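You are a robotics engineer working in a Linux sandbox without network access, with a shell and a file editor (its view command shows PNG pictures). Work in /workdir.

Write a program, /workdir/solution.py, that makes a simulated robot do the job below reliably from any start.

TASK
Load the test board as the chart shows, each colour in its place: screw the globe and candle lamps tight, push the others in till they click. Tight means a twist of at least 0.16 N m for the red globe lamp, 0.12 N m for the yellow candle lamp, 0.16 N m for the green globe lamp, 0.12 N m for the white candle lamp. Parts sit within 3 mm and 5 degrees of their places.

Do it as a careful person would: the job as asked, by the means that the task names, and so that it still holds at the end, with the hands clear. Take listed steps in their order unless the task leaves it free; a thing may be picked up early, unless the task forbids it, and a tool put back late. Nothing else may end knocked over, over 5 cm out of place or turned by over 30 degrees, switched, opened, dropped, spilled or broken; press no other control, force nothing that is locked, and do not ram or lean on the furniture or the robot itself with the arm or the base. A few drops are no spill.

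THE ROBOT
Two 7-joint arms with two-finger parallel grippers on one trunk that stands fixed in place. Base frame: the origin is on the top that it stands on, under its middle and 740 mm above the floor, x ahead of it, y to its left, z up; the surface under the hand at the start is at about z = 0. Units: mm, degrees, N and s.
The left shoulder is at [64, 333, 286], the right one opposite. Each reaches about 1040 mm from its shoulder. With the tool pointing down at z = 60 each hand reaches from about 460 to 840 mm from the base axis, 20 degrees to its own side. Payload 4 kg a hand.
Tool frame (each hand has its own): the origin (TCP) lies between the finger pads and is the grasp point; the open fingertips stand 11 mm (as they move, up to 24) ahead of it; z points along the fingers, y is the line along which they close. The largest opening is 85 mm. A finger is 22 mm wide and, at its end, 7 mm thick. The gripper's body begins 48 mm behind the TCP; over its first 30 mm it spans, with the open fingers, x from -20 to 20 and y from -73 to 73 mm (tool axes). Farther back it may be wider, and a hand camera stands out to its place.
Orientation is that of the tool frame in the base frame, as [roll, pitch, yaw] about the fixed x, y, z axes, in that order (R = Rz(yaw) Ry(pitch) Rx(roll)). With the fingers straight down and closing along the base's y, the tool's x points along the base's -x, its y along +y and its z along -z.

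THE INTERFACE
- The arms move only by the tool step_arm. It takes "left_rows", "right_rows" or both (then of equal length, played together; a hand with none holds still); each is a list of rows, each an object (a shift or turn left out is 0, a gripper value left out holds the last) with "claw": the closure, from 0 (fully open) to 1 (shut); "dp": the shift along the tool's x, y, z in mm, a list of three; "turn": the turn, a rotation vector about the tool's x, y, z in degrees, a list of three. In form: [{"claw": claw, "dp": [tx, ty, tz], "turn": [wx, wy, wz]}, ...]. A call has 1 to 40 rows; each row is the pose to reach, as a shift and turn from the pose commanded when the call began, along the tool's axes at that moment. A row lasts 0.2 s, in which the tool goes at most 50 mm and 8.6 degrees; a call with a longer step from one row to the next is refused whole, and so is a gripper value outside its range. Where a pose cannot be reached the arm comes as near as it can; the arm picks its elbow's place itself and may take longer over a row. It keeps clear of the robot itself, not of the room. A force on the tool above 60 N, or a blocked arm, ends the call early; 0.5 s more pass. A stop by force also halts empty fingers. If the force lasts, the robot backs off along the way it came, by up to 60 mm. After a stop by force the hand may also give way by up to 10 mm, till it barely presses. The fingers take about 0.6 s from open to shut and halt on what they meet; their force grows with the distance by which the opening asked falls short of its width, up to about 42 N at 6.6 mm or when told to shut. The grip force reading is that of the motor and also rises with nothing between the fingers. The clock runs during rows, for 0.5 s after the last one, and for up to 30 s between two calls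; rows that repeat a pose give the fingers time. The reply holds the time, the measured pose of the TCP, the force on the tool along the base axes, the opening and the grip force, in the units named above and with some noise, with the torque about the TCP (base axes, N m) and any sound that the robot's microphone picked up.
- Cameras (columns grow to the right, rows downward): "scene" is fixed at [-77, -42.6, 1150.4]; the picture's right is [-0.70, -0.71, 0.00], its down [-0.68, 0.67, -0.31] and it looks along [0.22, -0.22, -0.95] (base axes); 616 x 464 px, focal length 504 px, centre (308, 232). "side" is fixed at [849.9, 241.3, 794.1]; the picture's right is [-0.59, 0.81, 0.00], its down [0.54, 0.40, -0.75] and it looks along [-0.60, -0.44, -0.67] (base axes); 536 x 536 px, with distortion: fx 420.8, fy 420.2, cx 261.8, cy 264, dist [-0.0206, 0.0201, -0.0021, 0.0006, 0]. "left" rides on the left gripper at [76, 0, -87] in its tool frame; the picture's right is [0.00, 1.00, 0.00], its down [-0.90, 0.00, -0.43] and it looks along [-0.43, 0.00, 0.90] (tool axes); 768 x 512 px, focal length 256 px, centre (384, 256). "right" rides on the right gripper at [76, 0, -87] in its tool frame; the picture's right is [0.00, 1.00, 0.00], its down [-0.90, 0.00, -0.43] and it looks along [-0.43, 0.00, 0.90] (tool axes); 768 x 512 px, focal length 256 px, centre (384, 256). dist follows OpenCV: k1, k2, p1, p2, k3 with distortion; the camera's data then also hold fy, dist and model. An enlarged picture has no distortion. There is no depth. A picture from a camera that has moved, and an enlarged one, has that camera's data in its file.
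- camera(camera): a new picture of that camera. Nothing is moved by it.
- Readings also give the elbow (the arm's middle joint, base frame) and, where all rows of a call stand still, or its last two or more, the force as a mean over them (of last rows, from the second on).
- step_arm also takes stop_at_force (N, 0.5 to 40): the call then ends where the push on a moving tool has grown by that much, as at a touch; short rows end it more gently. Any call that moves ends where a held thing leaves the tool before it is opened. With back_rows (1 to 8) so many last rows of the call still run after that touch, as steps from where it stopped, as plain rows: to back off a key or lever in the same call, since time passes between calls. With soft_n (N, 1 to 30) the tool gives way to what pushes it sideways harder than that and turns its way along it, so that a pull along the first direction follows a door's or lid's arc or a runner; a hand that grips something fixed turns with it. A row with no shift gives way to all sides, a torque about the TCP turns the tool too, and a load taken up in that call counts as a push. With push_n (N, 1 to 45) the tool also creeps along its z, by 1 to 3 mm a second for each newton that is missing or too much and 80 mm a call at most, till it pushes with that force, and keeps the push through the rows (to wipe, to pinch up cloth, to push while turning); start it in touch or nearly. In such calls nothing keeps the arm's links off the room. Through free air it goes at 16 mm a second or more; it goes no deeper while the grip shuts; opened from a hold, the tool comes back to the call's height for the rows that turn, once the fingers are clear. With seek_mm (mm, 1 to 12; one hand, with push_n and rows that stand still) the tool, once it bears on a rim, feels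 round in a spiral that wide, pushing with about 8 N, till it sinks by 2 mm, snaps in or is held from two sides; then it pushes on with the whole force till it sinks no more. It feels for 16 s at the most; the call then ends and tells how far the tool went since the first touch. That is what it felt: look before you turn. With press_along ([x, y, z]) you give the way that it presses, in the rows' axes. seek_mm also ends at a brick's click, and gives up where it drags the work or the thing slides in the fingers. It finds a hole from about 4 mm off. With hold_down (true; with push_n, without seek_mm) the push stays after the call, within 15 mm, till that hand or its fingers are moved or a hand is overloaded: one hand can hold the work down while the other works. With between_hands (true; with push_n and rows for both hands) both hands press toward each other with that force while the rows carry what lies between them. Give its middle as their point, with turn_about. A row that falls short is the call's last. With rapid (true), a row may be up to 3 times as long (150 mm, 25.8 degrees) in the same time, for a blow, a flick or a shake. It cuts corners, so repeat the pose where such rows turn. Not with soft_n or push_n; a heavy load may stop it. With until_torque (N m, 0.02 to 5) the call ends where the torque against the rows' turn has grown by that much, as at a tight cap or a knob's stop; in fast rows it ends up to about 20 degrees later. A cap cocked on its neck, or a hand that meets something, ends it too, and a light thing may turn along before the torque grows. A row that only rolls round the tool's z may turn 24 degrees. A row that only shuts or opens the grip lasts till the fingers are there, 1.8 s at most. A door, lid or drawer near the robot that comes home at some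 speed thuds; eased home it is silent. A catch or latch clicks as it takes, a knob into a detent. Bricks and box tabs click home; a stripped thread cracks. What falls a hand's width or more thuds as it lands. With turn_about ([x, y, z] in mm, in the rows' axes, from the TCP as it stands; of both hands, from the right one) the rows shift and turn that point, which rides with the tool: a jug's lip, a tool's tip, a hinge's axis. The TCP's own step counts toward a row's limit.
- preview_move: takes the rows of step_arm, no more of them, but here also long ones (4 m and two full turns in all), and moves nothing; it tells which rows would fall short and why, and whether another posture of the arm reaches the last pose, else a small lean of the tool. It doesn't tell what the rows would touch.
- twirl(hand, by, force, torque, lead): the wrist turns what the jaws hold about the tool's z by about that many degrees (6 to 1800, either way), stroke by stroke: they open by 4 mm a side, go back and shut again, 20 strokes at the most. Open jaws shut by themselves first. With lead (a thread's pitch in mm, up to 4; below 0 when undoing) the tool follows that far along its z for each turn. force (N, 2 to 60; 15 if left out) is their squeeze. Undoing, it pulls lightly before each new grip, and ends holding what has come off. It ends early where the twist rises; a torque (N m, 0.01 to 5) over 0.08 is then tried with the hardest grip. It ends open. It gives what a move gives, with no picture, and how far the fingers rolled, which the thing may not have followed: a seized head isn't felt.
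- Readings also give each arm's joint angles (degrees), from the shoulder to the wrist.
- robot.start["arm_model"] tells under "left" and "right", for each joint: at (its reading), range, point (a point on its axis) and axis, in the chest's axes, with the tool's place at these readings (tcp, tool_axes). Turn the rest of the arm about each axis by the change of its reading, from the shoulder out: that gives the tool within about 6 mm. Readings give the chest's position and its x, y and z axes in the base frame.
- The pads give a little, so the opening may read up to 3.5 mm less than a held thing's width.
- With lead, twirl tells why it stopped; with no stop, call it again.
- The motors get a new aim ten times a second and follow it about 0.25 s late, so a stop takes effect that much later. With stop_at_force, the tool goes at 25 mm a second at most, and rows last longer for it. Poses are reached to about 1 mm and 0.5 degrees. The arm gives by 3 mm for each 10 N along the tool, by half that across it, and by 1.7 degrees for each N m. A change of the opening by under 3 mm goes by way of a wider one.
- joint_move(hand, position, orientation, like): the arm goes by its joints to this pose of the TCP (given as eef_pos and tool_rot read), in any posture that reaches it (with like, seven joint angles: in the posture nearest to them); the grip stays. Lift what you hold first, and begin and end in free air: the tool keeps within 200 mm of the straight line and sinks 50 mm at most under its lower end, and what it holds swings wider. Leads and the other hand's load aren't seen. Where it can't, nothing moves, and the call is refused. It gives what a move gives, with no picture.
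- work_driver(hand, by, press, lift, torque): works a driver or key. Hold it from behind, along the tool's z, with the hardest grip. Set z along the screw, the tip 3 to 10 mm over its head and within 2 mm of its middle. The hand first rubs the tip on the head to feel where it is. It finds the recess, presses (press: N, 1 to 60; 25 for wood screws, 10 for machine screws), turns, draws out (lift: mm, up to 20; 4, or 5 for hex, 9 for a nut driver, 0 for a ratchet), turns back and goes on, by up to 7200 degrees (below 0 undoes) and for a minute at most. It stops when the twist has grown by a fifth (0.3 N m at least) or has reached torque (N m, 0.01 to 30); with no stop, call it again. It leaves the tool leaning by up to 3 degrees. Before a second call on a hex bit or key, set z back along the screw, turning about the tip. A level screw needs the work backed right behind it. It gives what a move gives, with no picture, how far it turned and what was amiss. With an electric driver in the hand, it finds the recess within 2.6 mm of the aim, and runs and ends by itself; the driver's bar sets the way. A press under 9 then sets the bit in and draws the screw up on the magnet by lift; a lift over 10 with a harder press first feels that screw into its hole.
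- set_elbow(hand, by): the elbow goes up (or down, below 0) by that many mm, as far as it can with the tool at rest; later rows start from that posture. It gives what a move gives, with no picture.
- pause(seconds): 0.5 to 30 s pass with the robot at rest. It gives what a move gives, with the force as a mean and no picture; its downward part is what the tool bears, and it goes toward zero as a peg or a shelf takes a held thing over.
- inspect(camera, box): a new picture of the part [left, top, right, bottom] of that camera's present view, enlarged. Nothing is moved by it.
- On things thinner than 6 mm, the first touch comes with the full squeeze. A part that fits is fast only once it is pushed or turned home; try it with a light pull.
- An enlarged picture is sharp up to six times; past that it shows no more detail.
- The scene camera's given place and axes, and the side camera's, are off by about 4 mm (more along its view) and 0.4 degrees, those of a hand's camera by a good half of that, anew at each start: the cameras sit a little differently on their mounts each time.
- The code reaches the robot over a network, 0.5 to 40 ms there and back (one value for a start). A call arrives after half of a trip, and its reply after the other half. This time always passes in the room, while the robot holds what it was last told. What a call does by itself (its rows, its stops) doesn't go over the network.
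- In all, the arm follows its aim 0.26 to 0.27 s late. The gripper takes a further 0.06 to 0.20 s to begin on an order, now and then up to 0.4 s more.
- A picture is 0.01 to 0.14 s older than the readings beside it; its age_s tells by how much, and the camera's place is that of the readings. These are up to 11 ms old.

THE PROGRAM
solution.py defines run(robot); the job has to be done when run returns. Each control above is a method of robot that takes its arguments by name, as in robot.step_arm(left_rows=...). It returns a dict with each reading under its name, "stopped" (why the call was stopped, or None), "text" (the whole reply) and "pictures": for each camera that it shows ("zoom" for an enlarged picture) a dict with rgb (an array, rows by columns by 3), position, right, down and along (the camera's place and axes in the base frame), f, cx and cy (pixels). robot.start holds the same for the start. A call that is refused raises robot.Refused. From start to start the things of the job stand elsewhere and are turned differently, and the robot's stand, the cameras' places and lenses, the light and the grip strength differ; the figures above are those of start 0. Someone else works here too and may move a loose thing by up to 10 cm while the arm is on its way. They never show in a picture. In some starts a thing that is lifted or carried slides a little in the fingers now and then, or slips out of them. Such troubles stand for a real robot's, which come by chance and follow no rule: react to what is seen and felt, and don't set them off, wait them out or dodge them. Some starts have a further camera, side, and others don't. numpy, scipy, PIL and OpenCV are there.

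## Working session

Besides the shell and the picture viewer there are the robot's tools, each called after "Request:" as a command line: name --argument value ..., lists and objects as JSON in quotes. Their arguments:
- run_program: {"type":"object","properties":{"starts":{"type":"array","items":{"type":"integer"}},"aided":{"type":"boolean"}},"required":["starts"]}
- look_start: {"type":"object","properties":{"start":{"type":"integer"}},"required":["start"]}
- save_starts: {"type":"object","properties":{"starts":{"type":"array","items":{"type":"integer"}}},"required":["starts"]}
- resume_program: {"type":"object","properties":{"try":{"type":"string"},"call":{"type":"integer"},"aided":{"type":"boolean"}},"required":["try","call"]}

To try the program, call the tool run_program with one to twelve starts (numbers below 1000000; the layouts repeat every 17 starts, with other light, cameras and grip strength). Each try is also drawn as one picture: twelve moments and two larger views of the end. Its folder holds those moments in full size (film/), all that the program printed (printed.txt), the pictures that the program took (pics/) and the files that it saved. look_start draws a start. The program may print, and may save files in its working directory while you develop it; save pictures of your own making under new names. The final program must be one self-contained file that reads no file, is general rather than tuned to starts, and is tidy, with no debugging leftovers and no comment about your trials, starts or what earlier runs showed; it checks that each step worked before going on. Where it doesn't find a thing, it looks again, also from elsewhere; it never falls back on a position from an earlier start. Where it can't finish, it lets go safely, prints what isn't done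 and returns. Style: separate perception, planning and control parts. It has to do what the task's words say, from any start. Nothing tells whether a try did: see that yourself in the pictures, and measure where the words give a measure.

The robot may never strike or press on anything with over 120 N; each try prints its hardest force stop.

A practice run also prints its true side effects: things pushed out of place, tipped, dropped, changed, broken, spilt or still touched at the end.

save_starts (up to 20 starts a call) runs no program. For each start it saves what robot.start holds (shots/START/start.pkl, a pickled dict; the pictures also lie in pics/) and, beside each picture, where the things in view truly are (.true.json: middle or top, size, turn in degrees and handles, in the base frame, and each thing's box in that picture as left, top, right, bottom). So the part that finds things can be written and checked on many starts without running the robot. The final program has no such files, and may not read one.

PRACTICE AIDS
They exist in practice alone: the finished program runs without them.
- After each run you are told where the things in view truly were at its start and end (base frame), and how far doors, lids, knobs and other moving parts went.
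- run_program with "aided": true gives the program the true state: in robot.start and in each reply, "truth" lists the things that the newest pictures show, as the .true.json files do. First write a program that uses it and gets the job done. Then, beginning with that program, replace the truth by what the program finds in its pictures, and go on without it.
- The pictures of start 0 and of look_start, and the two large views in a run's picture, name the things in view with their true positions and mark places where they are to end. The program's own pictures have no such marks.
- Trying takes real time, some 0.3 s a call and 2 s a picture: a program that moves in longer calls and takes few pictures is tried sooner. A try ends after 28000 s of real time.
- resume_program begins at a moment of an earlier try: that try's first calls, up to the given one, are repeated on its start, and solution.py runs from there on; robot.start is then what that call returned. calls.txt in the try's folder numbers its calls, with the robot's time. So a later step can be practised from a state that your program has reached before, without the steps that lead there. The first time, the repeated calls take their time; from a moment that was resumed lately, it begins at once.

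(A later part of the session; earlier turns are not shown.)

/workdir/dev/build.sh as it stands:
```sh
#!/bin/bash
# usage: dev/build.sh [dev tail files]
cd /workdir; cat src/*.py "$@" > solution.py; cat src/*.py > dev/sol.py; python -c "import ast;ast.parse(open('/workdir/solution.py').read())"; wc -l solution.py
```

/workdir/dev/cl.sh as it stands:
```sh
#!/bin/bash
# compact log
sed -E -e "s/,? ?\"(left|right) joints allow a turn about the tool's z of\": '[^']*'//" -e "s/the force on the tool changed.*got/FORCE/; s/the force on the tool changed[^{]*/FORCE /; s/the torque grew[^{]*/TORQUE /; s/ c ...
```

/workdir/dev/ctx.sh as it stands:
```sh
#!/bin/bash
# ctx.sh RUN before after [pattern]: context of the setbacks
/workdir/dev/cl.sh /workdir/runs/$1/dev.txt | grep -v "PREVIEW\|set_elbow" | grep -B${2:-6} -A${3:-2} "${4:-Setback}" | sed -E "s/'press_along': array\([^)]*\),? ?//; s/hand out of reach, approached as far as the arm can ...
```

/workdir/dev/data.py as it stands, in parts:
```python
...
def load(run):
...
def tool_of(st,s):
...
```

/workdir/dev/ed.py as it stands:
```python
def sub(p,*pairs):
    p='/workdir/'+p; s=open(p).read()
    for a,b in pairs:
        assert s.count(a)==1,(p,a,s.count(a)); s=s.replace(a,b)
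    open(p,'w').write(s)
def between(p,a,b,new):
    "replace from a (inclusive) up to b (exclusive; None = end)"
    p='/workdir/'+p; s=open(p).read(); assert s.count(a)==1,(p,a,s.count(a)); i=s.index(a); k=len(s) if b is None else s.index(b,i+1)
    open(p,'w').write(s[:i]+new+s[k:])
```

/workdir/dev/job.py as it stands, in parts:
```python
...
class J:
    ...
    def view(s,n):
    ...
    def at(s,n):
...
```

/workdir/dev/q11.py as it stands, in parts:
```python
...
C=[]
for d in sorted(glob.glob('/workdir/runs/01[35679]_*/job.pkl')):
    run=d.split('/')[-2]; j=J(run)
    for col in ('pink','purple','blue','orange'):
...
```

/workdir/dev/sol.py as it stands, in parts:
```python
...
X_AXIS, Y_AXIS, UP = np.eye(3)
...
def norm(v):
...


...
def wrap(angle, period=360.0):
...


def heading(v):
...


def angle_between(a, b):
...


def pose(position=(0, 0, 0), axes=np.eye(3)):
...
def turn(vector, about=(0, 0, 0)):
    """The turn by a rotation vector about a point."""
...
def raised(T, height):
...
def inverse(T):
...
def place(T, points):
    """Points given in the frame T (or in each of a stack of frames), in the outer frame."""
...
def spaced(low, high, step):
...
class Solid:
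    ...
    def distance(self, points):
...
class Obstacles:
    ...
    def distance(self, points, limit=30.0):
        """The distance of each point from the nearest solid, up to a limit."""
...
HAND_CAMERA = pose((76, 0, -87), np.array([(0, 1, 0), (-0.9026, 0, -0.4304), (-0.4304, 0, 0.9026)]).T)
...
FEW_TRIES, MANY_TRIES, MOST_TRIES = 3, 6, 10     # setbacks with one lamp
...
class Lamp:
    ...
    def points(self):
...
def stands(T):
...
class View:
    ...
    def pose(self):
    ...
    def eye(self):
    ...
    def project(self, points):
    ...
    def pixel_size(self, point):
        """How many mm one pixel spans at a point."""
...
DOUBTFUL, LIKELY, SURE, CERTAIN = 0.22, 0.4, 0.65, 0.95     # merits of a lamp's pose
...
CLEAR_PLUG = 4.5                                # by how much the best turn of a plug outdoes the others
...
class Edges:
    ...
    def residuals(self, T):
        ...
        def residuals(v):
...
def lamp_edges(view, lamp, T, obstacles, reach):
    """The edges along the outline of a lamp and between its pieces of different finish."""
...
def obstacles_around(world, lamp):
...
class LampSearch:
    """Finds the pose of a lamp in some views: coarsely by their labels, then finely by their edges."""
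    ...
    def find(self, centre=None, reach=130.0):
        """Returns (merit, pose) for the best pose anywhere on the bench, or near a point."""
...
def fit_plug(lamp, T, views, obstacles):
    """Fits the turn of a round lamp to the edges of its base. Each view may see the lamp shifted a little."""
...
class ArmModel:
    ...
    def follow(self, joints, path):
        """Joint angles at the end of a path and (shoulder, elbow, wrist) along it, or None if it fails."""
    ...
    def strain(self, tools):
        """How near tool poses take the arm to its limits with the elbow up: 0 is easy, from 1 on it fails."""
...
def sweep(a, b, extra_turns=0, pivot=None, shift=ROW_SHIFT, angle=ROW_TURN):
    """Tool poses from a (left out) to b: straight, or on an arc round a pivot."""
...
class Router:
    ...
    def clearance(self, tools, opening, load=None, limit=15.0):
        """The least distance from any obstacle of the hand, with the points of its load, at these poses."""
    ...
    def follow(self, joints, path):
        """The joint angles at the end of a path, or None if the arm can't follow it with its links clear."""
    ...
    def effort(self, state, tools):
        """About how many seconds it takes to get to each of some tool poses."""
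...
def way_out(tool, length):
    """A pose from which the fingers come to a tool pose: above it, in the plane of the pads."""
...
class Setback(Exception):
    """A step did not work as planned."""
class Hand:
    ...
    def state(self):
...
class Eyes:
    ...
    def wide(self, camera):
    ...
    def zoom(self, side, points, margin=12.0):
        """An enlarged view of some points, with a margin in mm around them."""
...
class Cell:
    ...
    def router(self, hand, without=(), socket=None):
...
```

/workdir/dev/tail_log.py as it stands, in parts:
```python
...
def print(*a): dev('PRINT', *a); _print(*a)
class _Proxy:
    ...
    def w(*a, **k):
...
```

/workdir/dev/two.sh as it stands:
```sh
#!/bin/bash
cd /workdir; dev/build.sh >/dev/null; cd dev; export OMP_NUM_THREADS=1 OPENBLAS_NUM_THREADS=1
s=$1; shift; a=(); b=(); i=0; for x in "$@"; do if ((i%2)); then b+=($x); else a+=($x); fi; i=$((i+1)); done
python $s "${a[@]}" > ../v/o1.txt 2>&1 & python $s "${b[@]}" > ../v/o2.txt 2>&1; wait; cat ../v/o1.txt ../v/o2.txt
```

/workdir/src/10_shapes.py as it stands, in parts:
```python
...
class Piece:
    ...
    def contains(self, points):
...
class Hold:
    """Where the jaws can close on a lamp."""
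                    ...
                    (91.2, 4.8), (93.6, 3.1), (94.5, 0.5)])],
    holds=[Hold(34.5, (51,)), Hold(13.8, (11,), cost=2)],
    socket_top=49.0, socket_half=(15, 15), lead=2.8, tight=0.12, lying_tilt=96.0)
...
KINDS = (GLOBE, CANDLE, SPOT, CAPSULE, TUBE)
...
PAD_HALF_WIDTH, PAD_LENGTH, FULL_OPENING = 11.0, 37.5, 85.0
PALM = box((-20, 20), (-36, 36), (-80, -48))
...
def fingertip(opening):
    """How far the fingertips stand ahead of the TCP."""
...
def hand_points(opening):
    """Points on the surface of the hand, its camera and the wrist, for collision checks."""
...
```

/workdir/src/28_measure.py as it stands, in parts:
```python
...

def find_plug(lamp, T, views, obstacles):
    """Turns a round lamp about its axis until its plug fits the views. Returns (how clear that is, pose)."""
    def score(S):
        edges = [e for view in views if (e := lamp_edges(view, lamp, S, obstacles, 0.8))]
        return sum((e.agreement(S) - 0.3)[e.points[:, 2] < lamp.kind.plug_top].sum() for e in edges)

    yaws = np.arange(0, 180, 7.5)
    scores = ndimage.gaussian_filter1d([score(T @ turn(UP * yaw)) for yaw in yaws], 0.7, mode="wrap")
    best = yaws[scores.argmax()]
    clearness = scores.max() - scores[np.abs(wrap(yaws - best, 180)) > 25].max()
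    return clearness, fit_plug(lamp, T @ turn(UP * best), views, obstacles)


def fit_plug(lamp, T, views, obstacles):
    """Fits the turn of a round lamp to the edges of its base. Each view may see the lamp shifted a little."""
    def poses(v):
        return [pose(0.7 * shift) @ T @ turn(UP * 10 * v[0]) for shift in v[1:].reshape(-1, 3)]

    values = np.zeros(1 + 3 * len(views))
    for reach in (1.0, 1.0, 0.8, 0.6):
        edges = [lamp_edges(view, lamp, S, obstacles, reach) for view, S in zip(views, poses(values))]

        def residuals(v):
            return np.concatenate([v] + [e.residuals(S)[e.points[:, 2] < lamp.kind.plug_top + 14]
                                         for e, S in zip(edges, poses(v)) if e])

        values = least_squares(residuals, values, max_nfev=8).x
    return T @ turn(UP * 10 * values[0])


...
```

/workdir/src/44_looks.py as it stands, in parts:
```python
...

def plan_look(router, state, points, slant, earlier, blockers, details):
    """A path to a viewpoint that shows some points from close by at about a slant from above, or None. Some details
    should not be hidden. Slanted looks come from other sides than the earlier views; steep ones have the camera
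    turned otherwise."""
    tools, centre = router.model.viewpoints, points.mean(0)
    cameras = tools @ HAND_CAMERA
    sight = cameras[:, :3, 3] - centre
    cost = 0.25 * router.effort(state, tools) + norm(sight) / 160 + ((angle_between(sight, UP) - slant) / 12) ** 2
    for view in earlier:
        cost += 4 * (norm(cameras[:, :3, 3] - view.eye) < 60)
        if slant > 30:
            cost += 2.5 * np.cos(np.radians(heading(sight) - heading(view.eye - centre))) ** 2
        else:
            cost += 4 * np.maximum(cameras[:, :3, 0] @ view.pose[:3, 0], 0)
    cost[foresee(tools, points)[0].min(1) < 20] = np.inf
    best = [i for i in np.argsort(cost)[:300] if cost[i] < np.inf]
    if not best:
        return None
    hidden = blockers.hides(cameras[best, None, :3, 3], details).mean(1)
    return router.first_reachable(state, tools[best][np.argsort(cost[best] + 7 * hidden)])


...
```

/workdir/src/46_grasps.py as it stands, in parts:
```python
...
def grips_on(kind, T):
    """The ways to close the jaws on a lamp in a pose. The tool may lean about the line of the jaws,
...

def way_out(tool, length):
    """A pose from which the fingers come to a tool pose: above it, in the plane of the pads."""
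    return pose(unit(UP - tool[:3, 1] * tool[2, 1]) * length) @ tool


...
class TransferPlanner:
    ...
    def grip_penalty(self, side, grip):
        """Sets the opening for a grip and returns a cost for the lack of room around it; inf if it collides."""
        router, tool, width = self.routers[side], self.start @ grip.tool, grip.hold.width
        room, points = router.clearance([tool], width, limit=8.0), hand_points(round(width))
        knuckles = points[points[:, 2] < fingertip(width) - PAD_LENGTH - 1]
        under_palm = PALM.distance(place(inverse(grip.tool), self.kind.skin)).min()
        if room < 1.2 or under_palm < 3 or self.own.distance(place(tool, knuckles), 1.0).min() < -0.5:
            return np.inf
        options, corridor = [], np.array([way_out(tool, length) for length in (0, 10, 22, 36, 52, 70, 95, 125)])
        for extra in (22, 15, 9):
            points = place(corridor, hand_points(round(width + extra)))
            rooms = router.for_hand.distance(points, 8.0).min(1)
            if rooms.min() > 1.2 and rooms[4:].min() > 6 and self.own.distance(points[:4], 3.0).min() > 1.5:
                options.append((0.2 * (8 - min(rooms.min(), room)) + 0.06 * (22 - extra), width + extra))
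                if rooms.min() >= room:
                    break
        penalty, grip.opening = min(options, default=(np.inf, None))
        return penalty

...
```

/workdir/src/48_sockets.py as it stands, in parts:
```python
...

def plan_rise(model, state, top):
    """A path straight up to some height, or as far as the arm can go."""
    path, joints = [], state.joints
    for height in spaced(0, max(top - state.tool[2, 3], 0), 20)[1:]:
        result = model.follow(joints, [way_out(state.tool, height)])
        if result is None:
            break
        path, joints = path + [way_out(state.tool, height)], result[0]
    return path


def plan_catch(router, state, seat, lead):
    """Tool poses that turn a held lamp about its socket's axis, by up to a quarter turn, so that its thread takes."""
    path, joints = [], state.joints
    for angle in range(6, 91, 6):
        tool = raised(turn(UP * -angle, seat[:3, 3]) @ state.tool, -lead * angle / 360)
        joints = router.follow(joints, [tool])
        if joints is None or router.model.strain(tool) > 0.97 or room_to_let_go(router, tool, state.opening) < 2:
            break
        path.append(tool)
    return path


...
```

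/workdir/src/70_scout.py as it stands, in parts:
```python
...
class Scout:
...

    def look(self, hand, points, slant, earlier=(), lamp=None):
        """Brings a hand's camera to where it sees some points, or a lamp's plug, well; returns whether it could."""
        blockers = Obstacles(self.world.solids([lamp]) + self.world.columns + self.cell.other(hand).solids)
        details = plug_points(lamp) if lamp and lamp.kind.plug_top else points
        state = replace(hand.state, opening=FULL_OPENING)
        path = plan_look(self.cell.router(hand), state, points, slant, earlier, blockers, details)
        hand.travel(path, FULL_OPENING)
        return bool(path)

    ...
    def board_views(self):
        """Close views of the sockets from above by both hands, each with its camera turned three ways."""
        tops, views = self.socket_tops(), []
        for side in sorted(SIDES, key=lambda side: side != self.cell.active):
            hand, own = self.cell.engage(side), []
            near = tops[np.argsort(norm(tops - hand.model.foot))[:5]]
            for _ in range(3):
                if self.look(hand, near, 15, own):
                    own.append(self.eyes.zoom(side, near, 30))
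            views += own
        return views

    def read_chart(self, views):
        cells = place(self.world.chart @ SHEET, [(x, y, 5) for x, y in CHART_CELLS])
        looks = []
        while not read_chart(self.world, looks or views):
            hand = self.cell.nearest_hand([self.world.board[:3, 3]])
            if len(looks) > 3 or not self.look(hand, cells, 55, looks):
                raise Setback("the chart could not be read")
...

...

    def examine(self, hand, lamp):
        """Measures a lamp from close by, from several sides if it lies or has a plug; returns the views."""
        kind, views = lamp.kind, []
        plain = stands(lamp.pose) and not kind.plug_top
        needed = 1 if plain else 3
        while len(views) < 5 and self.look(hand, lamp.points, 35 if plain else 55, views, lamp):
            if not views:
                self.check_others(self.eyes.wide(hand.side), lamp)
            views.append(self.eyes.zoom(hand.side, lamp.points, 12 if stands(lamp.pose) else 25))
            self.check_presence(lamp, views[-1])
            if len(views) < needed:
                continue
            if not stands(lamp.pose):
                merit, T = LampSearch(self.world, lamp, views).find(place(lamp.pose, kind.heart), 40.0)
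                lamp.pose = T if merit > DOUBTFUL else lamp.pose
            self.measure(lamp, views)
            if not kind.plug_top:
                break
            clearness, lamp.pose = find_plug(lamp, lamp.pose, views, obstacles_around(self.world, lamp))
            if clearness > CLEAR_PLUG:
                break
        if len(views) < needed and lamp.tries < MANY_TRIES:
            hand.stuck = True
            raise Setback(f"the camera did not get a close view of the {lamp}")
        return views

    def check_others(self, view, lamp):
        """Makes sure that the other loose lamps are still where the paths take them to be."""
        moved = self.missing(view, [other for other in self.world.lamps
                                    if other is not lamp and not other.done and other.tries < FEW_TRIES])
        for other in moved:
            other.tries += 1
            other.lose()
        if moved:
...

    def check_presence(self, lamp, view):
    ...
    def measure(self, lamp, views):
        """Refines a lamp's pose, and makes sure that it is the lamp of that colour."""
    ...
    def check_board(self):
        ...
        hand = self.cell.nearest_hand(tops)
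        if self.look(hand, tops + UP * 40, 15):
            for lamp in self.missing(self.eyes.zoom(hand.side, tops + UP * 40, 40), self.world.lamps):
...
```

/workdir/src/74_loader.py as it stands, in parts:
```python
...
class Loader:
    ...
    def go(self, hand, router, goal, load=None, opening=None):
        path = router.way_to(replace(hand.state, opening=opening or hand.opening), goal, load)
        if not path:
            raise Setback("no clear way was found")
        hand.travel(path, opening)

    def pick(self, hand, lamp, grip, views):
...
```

View /workdir/runs/020_start67/film.png

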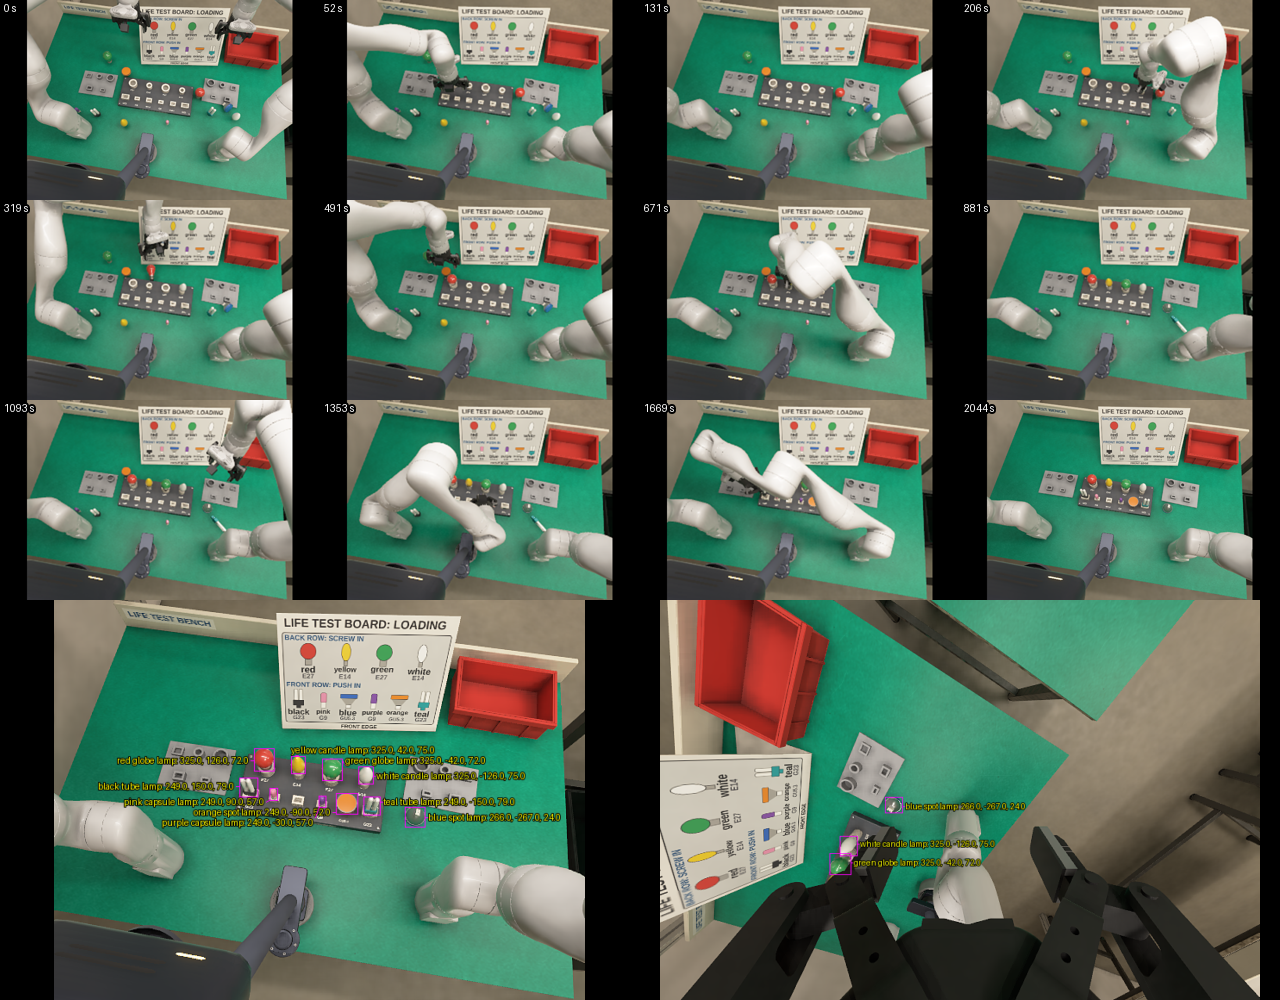

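```bash
cd /workdir; dev/ctx.sh 020_start53 5 0 "did not close" 200 | grep -v ">>" | head -34; grep plan_transfer runs/020_start53/dev.txt | sed -n 3,11p | cut -c1-150
```

```text
[377 620s] measure_lamp yellow 4 q 0.62 tip [181.1 504.7 22.5] tilt 95.9 yaw 123.9 ERR(0) [ 0.3 -1.1 0.7] tilt 96 dyaw -56.1
[378 624s] l 11 {saf: (4.0)} p [180.9, 496.6, 37.4] w 36.4 F [0.4, -0.3, -0.2] Tz 0.02 
[379 624s] measure_lamp yellow 5 q 0.60 tip [181. 504.7 22.4] tilt 95.8 yaw 124.2 ERR(0) [ 0.2 -1. 0.6] tilt 96 dyaw -55.8
[381 626s] l 1 {} p [180.2, 494.3, 37.1] w 19.2 F [0.3, 0.5, -0.3] Tz 0.02 
[382 627s] l 1 {} p [180.2, 494.3, 37.1] w 36.1 F [-0.4, 0.9, -1.1] Tz -0.01 
[382 627s] PRINT Setback: the fingers did not close on the yellow candle lamp as they should.
--
[407 664s] measure_lamp yellow 4 q 0.55 tip [181.2 505. 22.1] tilt 95.6 yaw 40.4 ERR(0) [ 0.4 -0.8 0.5] tilt 96 dyaw 40.4
[408 667s] l 11 {saf: (4.0)} p [180.6, 494.6, 36.8] w 36.0 F [-0.2, -0.6, 0.2] Tz -0.03 
[409 667s] measure_lamp yellow 5 q 0.55 tip [181.1 505.1 22. ] tilt 95.6 yaw 40.2 ERR(0) [ 0.3 -0.7 0.4] tilt 96 dyaw 40.2
[410 669s] l 1 {} p [180.6, 494.8, 36.9] w 18.5 F [0.6, -0.1, -0.8] Tz 0.01 
[411 670s] l 1 {} p [180.6, 494.8, 36.8] w 36.0 F [-0.4, 0.7, 0.3] Tz 0.03 
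[411 670s] PRINT Setback: the fingers did not close on the yellow candle lamp as they should.
--
[436 706s] measure_lamp yellow 4 q 0.54 tip [183. 503.7 22.1] tilt 96.1 yaw 118.1 ERR(0) [-0.5 -0.8 0. ] tilt 96 dyaw -59.9
[438 710s] l 10 {saf: (4.0)} p [181.1, 491.2, 40.8] w 35.5 F [0.4, 0.1, 0.1] Tz 0.05 
[439 710s] measure_lamp yellow 5 q 0.54 tip [182.9 503.8 22. ] tilt 96.0 yaw 118.7 ERR(0) [-0.5 -0.8 0. ] tilt 96 dyaw -59.3
[441 713s] l 1 {} p [180.8, 492.2, 39.6] w 20.3 F [0.7, 0.5, 0.4] Tz -0.02 
[442 714s] l 1 {} p [180.8, 492.2, 39.6] w 36.0 F [0.0, 0.5, -1.3] Tz -0.03 
[442 714s] PRINT Setback: the fingers did not close on the yellow candle lamp as they should.
--
[812 1205s] measure_lamp yellow 4 q 0.60 tip [182.1 503.5 22.1] tilt 96.4 yaw 127.8 ERR(0) [-0.3 -1. -0.1] tilt 96 dyaw -51.2
[814 1209s] l 10 {saf: (4.0)} p [180.2, 494.7, 37.0] w 36.2 F [0.1, 0.2, -0.6] Tz -0.02 
[815 1209s] measure_lamp yellow 5 q 0.59 tip [181.8 503.5 21.9] tilt 96.2 yaw 129.1 ERR(0) [-0.3 -1. -0.2] tilt 96 dyaw -49.9
[817 1212s] l 1 {} p [180.7, 492.9, 37.1] w 19.6 F [0.2, 0.2, -1.2] Tz 0.01 
[818 1213s] l 1 {} p [180.7, 492.9, 37.0] w 35.7 F [-0.2, 0.0, 0.5] Tz -0.03 
[818 1213s] PRINT Setback: the fingers did not close on the yellow candle lamp as they should.
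--
[843 1249s] measure_lamp yellow 4 q 0.52 tip [183.6 503.7 22. ] tilt 95.9 yaw -9.3 ERR(0) [ 0.4 -0.8 0.2] tilt 96 dyaw -6.3
[845 1253s] l 11 {saf: (4.0)} p [182.4, 494.7, 36.6] w 35.5 F [-1.5, 0.2, -0.2] Tz 0.02 
[846 1253s] measure_lamp yellow 5 q 0.52 tip [183.3 503.7 22. ] tilt 95.9 yaw -9.2 ERR(0) [ 0.3 -0.8 0.1] tilt 96 dyaw -6.2
[848 1256s] l 1 {} p [182.3, 493.3, 36.7] w 18.2 F [0.3, 0.5, 0.6] Tz 0.02 
[849 1256s] l 1 {} p [182.3, 493.3, 36.6] w 36.5 F [0.6, -0.1, 0.1] Tz -0.02 
[849 1256s] PRINT Setback: the fingers did not close on the yellow candle lamp as they should.
[104 155s]    plan_transfer right [ 202.4 -533.7   23. ] lean 110 w 34.5 open 56.5 at [-20.    4.4  51. ] cost 3.7 cpu 24.5
[136 222s]    plan_transfer right socket lean 63 w 34.5 open 56.5 at [-17.5   2.4  54.4] cost 5.9 cpu 18.3
[203 356s]    plan_transfer right socket lean 0 w 48.5 open 70.5 at [-0.   0.  70.7] cost 0.3 cpu 0.4
[295 497s]    plan_transfer right socket lean 0 w 34.5 open 56.5 at [-0.  -0.  60.3] cost 0.2 cpu 0.3
[339 546s]    plan_transfer right [180.5 504.5  23. ] lean 54 w 34.5 open 56.5 at [-19.2   4.4  56.7] cost 5.7 cpu 6.1
[373 606s]    plan_transfer left [180.6 504.5  22.9] lean 110 w 13.8 open 35.8 at [-15.7  -1.3   8.5] cost 3.5 cpu 1.5
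[403 649s]    plan_transfer left [180.6 504.5  22.9] lean 110 w 13.8 open 35.8 at [-15.7   1.5   8.5] cost 3.5 cpu 1.4
[433 696s]    plan_transfer left [182.7 504.3  22.9] lean 110 w 13.8 open 35.8 at [-19.2  -1.5   9.3] cost 4.3 cpu 1.3
[464 741s]    plan_transfer left [181.6 504.4  23. ] lean 110 w 13.8 open 35.8 at [-10.    0.4   7.4] cost 4.3 cpu 1.3
```

```bash
cd /workdir; dev/ctx.sh 020_start64 7 3 "no clear way\|close view" 210 | head -48;  dev/ctx.sh 020_start59 4 0 "did not close" 200
```

```text
[158 288s] measure_held yellow q 0.72 d [-0.2 0. 0.2] [-0. 0.3 0.1] tip [326. -7.8 76.1] tilt 0.5 yaw -14.9 ERR(0) [ 1.3 -0. 1.3] tilt 1 dyaw -39.9
[163 295s] r 10 {saf: (4.0)} p [313.7, -4.0, 94.7] w 33.6 F [1.1, 0.3, 1.0] Tz 0.0 row 9: FORCE 
[163 295s] enter 1.3 off [ 1.3 -0.3]
[164 299s] r 15 {'until_torque': (0.15)} p [328.9, 3.4, 94.2] w 33.6 F [1.7, -5.5, 0.2] Tz 0.04 
[165 300s] r 1 {} p [328.8, 3.5, 94.2] w 46.5 F [0.3, -0.1, 0.1] Tz 0.01 
[165 300s] >> screw_home:yellow
[165 300s] >> reach_round:yellow
[166 301s] PRINT Setback: no clear way was found.
[166 301s] >> recover
[166 301s] >> screw_home:yellow
[166 301s] >> reach_round:yellow
[166 301s] PRINT Setback: no clear way was found.
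[166 301s] >> recover
[166 301s] >> screw_home:yellow
[166 301s] >> reach_round:yellow
[166 301s] PRINT Setback: no clear way was found.
[166 301s] >> recover
[166 301s] >> screw_home:yellow
[166 301s] >> reach_round:yellow
[166 301s] PRINT Setback: no clear way was found.
[166 301s] >> recover
[166 301s] >> examine:red
[166 301s] PRINT Setback: the camera did not get a close view of the red globe lamp.
[166 301s] >> recover
[167 316s] swing_to right [ 185.2 -546.5 459.6]
[167 316s] >> examine:red
[387 592s] l 11 {saf: (4.0)} p [219.7, -57.1, 37.2] w 35.7 F [-0.5, 0.1, 0.1] Tz 0.02 
[388 592s] measure_lamp white 5 q 0.40 tip [223. -48.6 22. ] tilt 94.6 yaw -7.1 ERR(0) [-1.2 -1.8 0.2] tilt 93 dyaw 14.9
[390 594s] l 1 {} p [221.3, -58.0, 37.7] w 19.6 F [-0.1, -0.5, 0.1] Tz 0.0 
[391 595s] l 1 {} p [221.3, -58.0, 37.6] w 36.4 F [0.4, 0.4, 0.1] Tz 0.0 
[391 595s] PRINT Setback: the fingers did not close on the white candle lamp as they should.
```

```bash
cd /workdir; grep -E "plan_transfer" runs/020_start64/dev.txt | head -3 | cut -c1-150; sed -n '163,169p' runs/020_start64/calls.txt; cd dev; python - <<'E'
from job import *
j=J('020_start64')
for l in j.log:
    if 150<l['n']<172: print(l['n'],l['tag'],l['state']['right_joint angles'],l['state']['right_eef_pos'],l['state']['right_tool_rot'])
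l=j.by[158]; j.at(158); M=j.M['right']; q=np.array(l['state']['right_joint angles']); T=tool_of(l['state'],'right')
seat=j.w.seat(j.L['yellow']); path=sweep(T,raised(T,94.5-T[2,3])); q=M.follow(q,path)[0]; T=path[-1]; print(q)
for a in range(6,91,6):
    S=turn(UP*-a,seat[:3,3])@T; q=M.follow(q,[S])[0]
print(q, M.strain(S))
for h in range(10,120,10):
    r=M.follow(q,[way_out(S,h)])
    if r is None: print('fail',h); break
    q=r[0]; print(h,q)
E
```

```text
[61 103s]    plan_transfer left socket lean 36 w 34.5 open 56.5 at [ 0.  -5.4 58.5] cost 2.9 cpu 5.2
[65 117s]    plan_transfer left socket lean 36 w 34.5 open 56.5 at [ 0.  -5.4 58.5] cost 2.9 cpu 5.6
[106 168s]    plan_transfer left [151.  499.3  22.9] lean 110 w 34.5 open 56.5 at [-14.2   2.9  40.4] cost 3.8 cpu 56.5
163 295.1 s step_arm
164 298.7 s step_arm
165 300.5 s step_arm
166 301.2 s step_arm
167 315.7 s joint_move
168 316.0 s preview_move
169 319.4 s step_arm
155 pick:yellow [57.2, 68.4, -32.6, 62.9, -4.7, 24.9, 56.9] [173.3, 446.2, 48.8] [-179.9, -41.4, 115.9]
158 start_thread [101.4, 42.5, 20.1, 114.5, 50.4, 53.6, 34.8] [313.8, -3.8, 133.2] [179.7, 53.9, 160.4]
170 examine:red [14.5, 24.0, -20.7, 108.2, 11.0, 49.5, -10.9] [404.7, -130.5, 158.9] [180.0, -0.2, 29.9]
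171 examine:red [14.5, 24.0, -20.7, 108.2, 11.0, 49.5, -10.9] [404.7, -130.5, 158.9] [180.0, -0.2, 29.9]
[101.5  48.   20.3 114.8  51.6  49.5  30.1]
[ 66.2  70.8  22.5  49.8  -3.1 113.1  22.9] 0.9255934917409675
10 [ 66.2  69.8  22.6  50.2  -2.9 113.6  23. ]
20 [ 66.3  68.9  22.7  50.1  -2.6 114.5  23.2]
fail 30
```

```bash
cd /workdir/dev; python - <<'E'
from ed import *
sub('src/46_grasps.py',('''        room, points = router.clearance([tool], width, limit=8.0), hand_points(round(width))
        knuckles = points[points[:, 2] < fingertip(width) - PAD_LENGTH - 1]
        under_palm = PALM.distance(place(inverse(grip.tool), self.kind.skin)).min()
        if room < 1.2 or under_palm < 3 or self.own.distance(place(tool, knuckles), 1.0).min() < -0.5:
            return np.inf
''','''        room = router.clearance([tool], width, limit=8.0)
        if room < 1.2 or not closes_freely(self.kind, grip):
            return np.inf
'''),('''def way_out(tool, length):''','''def closes_freely(kind, grip):
    """Whether nothing of the hand meets a lamp before the pads come to its hold."""
    hand = place(grip.tool, hand_points(round(grip.hold.width + 2.5)))
    hand = hand[norm(hand[:, :2]) < 30]
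    under_palm = PALM.distance(place(inverse(grip.tool), kind.skin)).min()
    return under_palm > 3 and not any(piece.contains(hand).any() for piece in kind.pieces)


def way_out(tool, length):'''))
sub('src/10_shapes.py',('Hold(13.8, (11,), cost=2)','Hold(13.8, (11, 6), cost=2)'))
between('src/48_sockets.py','def plan_rise(','def plan_catch(','''def plan_rise(model, state, top):
    """A path straight up to some height, or as far as the arm can go. The tool leans on the way only if it has to."""
    path, tool, joints = [], state.tool, state.joints
    for step in np.diff(spaced(0, max(top - tool[2, 3], 0), 20)):
        choices = (way_out(tool, step) @ turn(7 * lean) for lean in (0 * UP, Y_AXIS, -Y_AXIS, X_AXIS, -X_AXIS))
        tool, result = next(((T, result) for T in choices if (result := model.follow(joints, [T]))), (None, None))
        if result is None:
            break
        path, joints = path + [tool], result[0]
    return path


''')
sub('src/74_loader.py',('''        if not path:
            raise Setback("no clear way was found")
''','''        if not path:
            hand.stuck = True
            raise Setback("no clear way was found")
'''))
E
cd ..; dev/build.sh >/dev/null; cd dev; cat > q13.py <<'E'
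from job import *
for kind in KINDS:
    for T in (np.eye(4), turn(Y_AXIS*kind.lying_tilt)@turn(UP*90)):
        G=list(grips_on(kind,T)); c=collections.Counter(); a=collections.Counter()
        for g in G:
            k=(g.hold.width,int(round(g.lean))); a[k]+=1; c[k]+=closes_freely(kind,g)
        print(kind.name,'stand' if stands(T) else 'lie',' '.join(f'{k[0]}/{k[1]}:{c[k]}/{a[k]}' for k in sorted(a) if c[k]<a[k]))
j=J('020_start53'); col='purple'; g=[l['n'] for l in j.log if l['tag']=='examine:purple' and l['box']][-3:]; n=692; j.at(n); lamp=j.L[col]; T=lamp.pose; ob=obstacles_around(j.w,lamp); ims=[]; e=3.9
for m in g:
    v=j.view(m); px=v.project(place(T,UP*10)[None])[0]; k=340/(34/v.pixel_size(T[:3,3]))
    M=np.array([[k,0,170-k*px[0]],[0,k,170-k*px[1]]]); a=cv2.warpAffine(v.rgb,M,(340,340),flags=cv2.INTER_CUBIC)
    E=lamp_edges(v,lamp,T,ob,0.8)
    h=cv2.convexHull((((v.project(place(T@turn(UP*-e),lamp.kind.pieces[0].corners))-px)*k+170)*16).astype(np.int32)); cv2.polylines(a,[h],True,(255,0,255),1,cv2.LINE_AA,4)
    for p,w in zip(E.found,E.strength): cv2.circle(a,tuple(map(int,((p-px)*k+170).round())),1,(255,255,0) if w>.3 else (255,0,0),-1)
    ims.append(a); print(m,'az',wrap(heading(v.eye-T[:3,3])-heading(T[:3,0]),180), wrap(heading(fit_plug(lamp,T,[v],ob)[:3,0])-heading(T[:3,0]))+e)
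cv2.imwrite('/workdir/v/a.png',np.hstack(ims)[:,:,::-1])
E
OMP_NUM_THREADS=1 python q13.py
```

```text
globe stand 
globe lie 26/90:28/30
candle stand 13.8/63:48/96
candle lie 13.8/63:54/60 13.8/110:18/60
spot stand 
spot lie 
capsule stand 
capsule lie 
tube stand 32.4/0:0/2 32.4/12:0/4 32.4/24:0/4
tube lie 15.6/110:6/12
682 az 84.80695988362265 8.605678373832939
685 az 7.131344265124596 1.1133609129715238
688 az -63.79012668121351 1.7274515921427223
```

View /workdir/v/a.png

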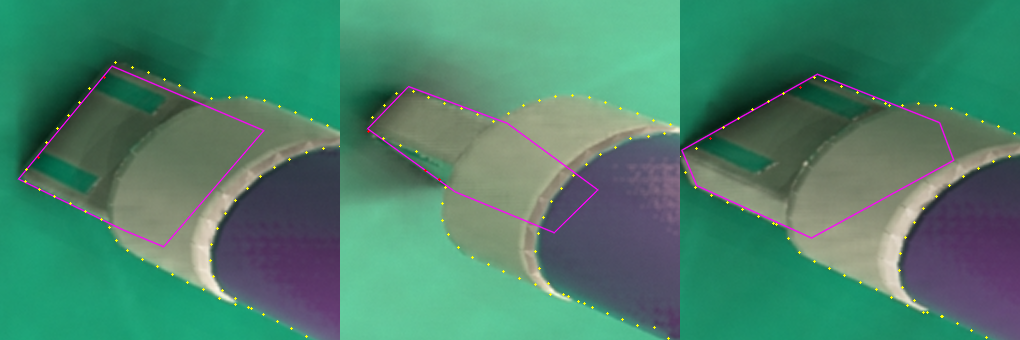

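```bash
cd /workdir/dev; sed -i "s#runs/01\[35679\]_\*#runs/0[12][035679]_*#; /^rows=\[\]/,\$d" q11.py; sed -i "s#run=d.split('/')\[-2\]; j=J(run)#run=d.split('/')[-2]\n    if run[:3] in('010',): continue\n    j=J(run)#" q11.py; OMP_NUM_THREADS=1 python q11.py; cat > q12.py <<'E'
from job import *
C=pickle.load(open('/workdir/v/plugs.pkl','rb')); cols=sys.argv[1].split(',')
def joint(lamp,T,views,ob,wb=1,shift=0.7,face=1):
    values=np.zeros(1+3*len(views))
    def poses(v): return [pose(s*shift)@T@turn(UP*v[0]*10) for s in v[1:].reshape(-1,3)]
    W=[face if abs(wrap(heading(v.eye-T[:3,3])-heading(T[:3,0]),180))>60 else 1 for v in views]
    for reach in (1,1,0.8,0.6):
        edges=[lamp_edges(view,lamp,S,ob,reach) for view,S in zip(views,poses(values))]
        def res(v): return np.concatenate([v]+[w*e.residuals(S)*(e.points[:,2]<lamp.kind.plug_top+14)*np.where(e.points[:,2]<0.5,wb,1) for e,S,w in zip(edges,poses(v),W) if e])
        values=least_squares(res,values,max_nfev=8).x
    return T@turn(UP*values[0]*10)
R=collections.defaultdict(list); A=[]
for run,col,g,n,e in C:
    if col not in cols: continue
    j=J(run); j.at(n); lamp=j.L[col]; T=lamp.pose; ob=obstacles_around(j.w,lamp); V=[j.view(m) for m in g]
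    err=lambda S: e+wrap(heading(S[:3,0])-heading(T[:3,0]))
    R['base'].append(err(joint(lamp,T,V,ob))); R['wb.4'].append(err(joint(lamp,T,V,ob,.4))); R['wb0'].append(err(joint(lamp,T,V,ob,0))); R['face.4'].append(err(joint(lamp,T,V,ob,face=.4)))
    for v in V: A.append((wrap(heading(v.eye-T[:3,3])-heading(T[:3,0])+e,180),err(joint(lamp,T,[v],ob)),err(joint(lamp,T,[v],ob,.4))))
for k,e in R.items(): print(cols,k,len(e),'mean %.2f rms %.2f'%(np.mean(e),np.sqrt(np.mean(np.square(e)))),np.array(sorted(e,key=abs)[-7:]))
A=np.array(A)
for a in range(0,90,15):
    m=(abs(A[:,0])>=a)&(abs(A[:,0])<a+15); s=A[m,1:]*np.sign(A[m,:1]); print(a,m.sum(),'signed mean',s.mean(0).round(1),'rms',np.sqrt((s**2).mean(0)).round(1))
E
./two.sh q12.py pink purple
```

```text
('pink', 'purple') 2 52 rms 1.79 [-2.7, 2.7, -2.9, -3.0, 3.6, 4.3, 4.4, 4.7]
('pink', 'purple') 3 16 rms 1.36 [-0.9, -1.1, -1.1, 1.3, 1.4, -1.5, 1.7, 3.9]
('pink', 'purple') 4 4 rms 1.27 [0.0, 1.1, -1.1, -2.0]
('blue', 'orange') 2 51 rms 1.31 [-1.2, 1.5, 1.6, -1.9, -2.5, -3.9, -4.4, -4.5]
('blue', 'orange') 3 10 rms 0.93 [-0.2, 0.4, -0.5, 1.0, 1.1, -1.2, -1.4, -1.6]
['pink'] base 33 mean 0.19 rms 1.07 [ 1.6  1.6  1.6 -1.8  1.9  1.9  2.4]
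['pink'] wb.4 33 mean 0.26 rms 1.24 [-1.5  1.5 -1.6  1.7  1.9  2.4  4.1]
['pink'] wb0 33 mean 0.25 rms 1.35 [ 1.6 -1.6 -1.6 -1.7  2.   2.5  4.5]
['pink'] face.4 33 mean 0.15 rms 1.16 [ 1.6  1.6  1.8 -1.8  1.9  2.4  2.8]
0 17 signed mean [-0.3 -0.4] rms [0.8 0.9]
15 9 signed mean [1.6 1.6] rms [1.7 1.9]
30 16 signed mean [1.3 1.3] rms [1.6 1.9]
45 14 signed mean [0.2 0.2] rms [1.6 1.8]
60 7 signed mean [-0.3  0.2] rms [1.6 1.5]
75 20 signed mean [-0.4  0. ] rms [2.8 2.7]
['purple'] base 39 mean 0.34 rms 1.16 [ 1.5  1.7  2.  -2.   2.6  3.   3. ]
['purple'] wb.4 39 mean 0.39 rms 1.39 [-1.7  1.9  2.1  2.4 -2.5  3.2  4.2]
['purple'] wb0 39 mean 0.41 rms 1.50 [-1.8  2.1  2.2  2.3 -2.6  4.1  4.5]
['purple'] face.4 39 mean 0.20 rms 0.98 [-1.4  1.4  1.5  1.7 -2.   2.1  2.6]
0 17 signed mean [ 0.  -0.2] rms [0.6 0.8]
15 5 signed mean [0.8 0.9] rms [0.9 1. ]
30 18 signed mean [1.  0.9] rms [1.7 1.7]
45 21 signed mean [ 0.  -0.1] rms [1.3 1. ]
60 14 signed mean [ 0.3 -0.1] rms [1.5 1.3]
75 10 signed mean [2.3 2.1] rms [4. 4.]
```

```bash
cd /workdir/dev; python - <<'E'
from ed import *
sub('src/28_measure.py',('''    """Fits the turn of a round lamp to the edges of its base. Each view may see the lamp shifted a little."""
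''','''    """Fits the turn of a round lamp to the edges of its base. Each view may see the lamp shifted a little,
    and those that see the plug edge-on count most."""
'''),('''    values = np.zeros(1 + 3 * len(views))
''','''    values = np.zeros(1 + 3 * len(views))
    shares = [0.3 + 0.7 * np.cos(np.radians(off_edge(T, view.eye))) ** 2 for view in views]
'''),('''            return np.concatenate([v] + [e.residuals(S)[e.points[:, 2] < lamp.kind.plug_top + 14]
                                         for e, S in zip(edges, poses(v)) if e])
''','''            return np.concatenate([v] + [share * e.residuals(S)[e.points[:, 2] < lamp.kind.plug_top + 14]
                                         for e, S, share in zip(edges, poses(v), shares) if e])
'''),('''def find_plug(''','''def off_edge(T, eyes):
    """By how many degrees cameras miss seeing the plug of a lamp in a pose edge-on."""
    return wrap(heading(place(inverse(T), eyes)), 180)


def find_plug('''))
between('src/44_looks.py','def plan_look(','    cost[foresee','''def plan_look(router, state, points, slant, wish, blockers, details):
    """A path to a viewpoint that shows some points from close by at about a slant from above, or None.
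    Some details should not be hidden, and wish(poses of the camera) gives a further cost."""
    tools = router.model.viewpoints
    cameras = tools @ HAND_CAMERA
    sight = cameras[:, :3, 3] - points.mean(0)
    cost = 0.25 * router.effort(state, tools) + norm(sight) / 160 + ((angle_between(sight, UP) - slant) / 12) ** 2
    cost += wish(cameras)
''')
sub('src/44_looks.py',('''def plan_look(''','''def from_other_sides(views, centre):
    """A wish for a look: across the lines along which earlier views saw a point."""
    def cost(cameras):
        eyes = cameras[:, :3, 3]
        return sum(2.5 * np.cos(np.radians(heading(eyes - centre) - heading(view.eye - centre))) ** 2
                   + 4 * (norm(eyes - view.eye) < 60) for view in views)
    return cost


def turned_otherwise(views):
    """A wish for a look: with the camera turned away from how it was in earlier views."""
    return lambda cameras: sum(4 * np.maximum(cameras[:, :3, 0] @ view.pose[:3, 0], 0)
                               + 4 * (norm(cameras[:, :3, 3] - view.eye) < 60) for view in views)


def edge_on(T):
    """A wish for a look: at the narrow side of the plug of a lamp in a pose."""
    return lambda cameras: np.minimum((off_edge(T, cameras[:, :3, 3]) / 10) ** 2, 8)


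def plan_look('''))
sub('src/70_scout.py',('def look(self, hand, points, slant, earlier=(), lamp=None):','def look(self, hand, points, slant, wish, lamp=None):'),
('state, points, slant, earlier, blockers','state, points, slant, wish, blockers'),
('self.look(hand, near, 15, own)','self.look(hand, near, 15, turned_otherwise(own))'),
('self.look(hand, cells, 55, looks)','self.look(hand, cells, 55, from_other_sides(looks, cells.mean(0)))'),
('self.look(hand, tops + UP * 40, 15)','self.look(hand, tops + UP * 40, 15, turned_otherwise([]))'))
between('src/70_scout.py','    def examine(self, hand, lamp):','    def check_others(','''    def examine(self, hand, lamp):
        """Measures a lamp from close by, from several sides if it lies or has a plug; returns the views."""
        kind, views = lamp.kind, []
        count = 3 if not stands(lamp.pose) else 2 if kind.plug_top else 1

        def look_at_lamp(wish):
            if not self.look(hand, lamp.points, 35 if count == 1 else 55, wish, lamp) and lamp.tries < MANY_TRIES:
                hand.stuck = True
                raise Setback(f"the camera did not get a close view of the {lamp}")
            if not views:
                self.check_others(self.eyes.wide(hand.side), lamp)
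            views.append(self.eyes.zoom(hand.side, lamp.points, 12 if stands(lamp.pose) else 25))
            self.check_presence(lamp, views[-1])

        while len(views) < 5:
            look_at_lamp(from_other_sides(views, lamp.points.mean(0)))
            if len(views) < count:
                continue
            if not stands(lamp.pose):
                merit, T = LampSearch(self.world, lamp, views).find(place(lamp.pose, kind.heart), 40.0)
                lamp.pose = T if merit > DOUBTFUL else lamp.pose
            self.measure(lamp, views)
            if not kind.plug_top:
                return views
            clearness, lamp.pose = find_plug(lamp, lamp.pose, views, obstacles_around(self.world, lamp))
            if clearness > CLEAR_PLUG:
                break
        look_at_lamp(edge_on(lamp.pose))
        lamp.pose = find_plug(lamp, lamp.pose, views, obstacles_around(self.world, lamp))[1]
        return views

''')
E
cat > q12.py <<'E'
from job import *
C=pickle.load(open('/workdir/v/plugs.pkl','rb')); cols=sys.argv[1].split(',')
R=collections.defaultdict(list)
for run,col,g,n,e in C:
    if col not in cols: continue
    j=J(run); j.at(n); lamp=j.L[col]; T=lamp.pose; ob=obstacles_around(j.w,lamp); V=[j.view(m) for m in g]
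    S=fit_plug(lamp,T,V,ob); R[bool(min(abs(off_edge(T,v.eye)) for v in V)<15)].append(wrap(e+heading(S[:3,0])-heading(T[:3,0]),180))
for k,e in R.items(): print(cols,'edge-on',k,len(e),'mean %.2f rms %.2f'%(np.mean(e),np.sqrt(np.mean(np.square(e)))),np.array(sorted(e,key=abs)[-7:]))
E
./two.sh q12.py pink,purple blue,orange; python undefined.py | tail -3
```

```text
['pink', 'purple'] edge-on False 37 mean 0.36 rms 1.42 [2.1 2.1 2.2 2.3 2.5 2.7 3.1]
['pink', 'purple'] edge-on True 35 mean 0.02 rms 0.71 [-0.9 -0.9 -0.9 -1.2  1.2  1.5  1.6]
['blue', 'orange'] edge-on True 34 mean 0.04 rms 1.04 [-1.1  1.4 -1.7  1.7  1.9 -2.2  3. ]
['blue', 'orange'] edge-on False 27 mean -0.24 rms 0.97 [ 1.1  1.1 -1.2 -1.4 -1.5 -1.9 -2.6]
unused ['_', '__init__', '__str__', 'run']
odd attrs ['Counter', 'Refused', 'append', 'argmax', 'as_euler', 'as_matrix', 'as_rotvec', 'astype', 'cached_property', 'choice', 'clip', 'default_rng', 'dirichlet', 'equations', 'from_euler', 'from_matrix', 'from_rotvec', 'get', 'heapify', 'heappop', 'heappush', 'index', 'inspect', 'islice', 'items', 'join', 'lru_cache', 'mean', 'ndim', 'normal', 'permutations', 'pop', 'prod', 'product', 'ravel', 'reshape', 'shape', 'simplices', 'solve', 'suppress', 'takewhile', 'tee', 'tobytes', 'tolist', 'uniform', 'update']
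long [632, 648, 768, 909, 1015, 1191, 1608, 1646, 1956, 2355]
```

```bash
cd /workdir; cp -r src bak/src_0815; dev/build.sh
```

```text
2542 solution.py
```

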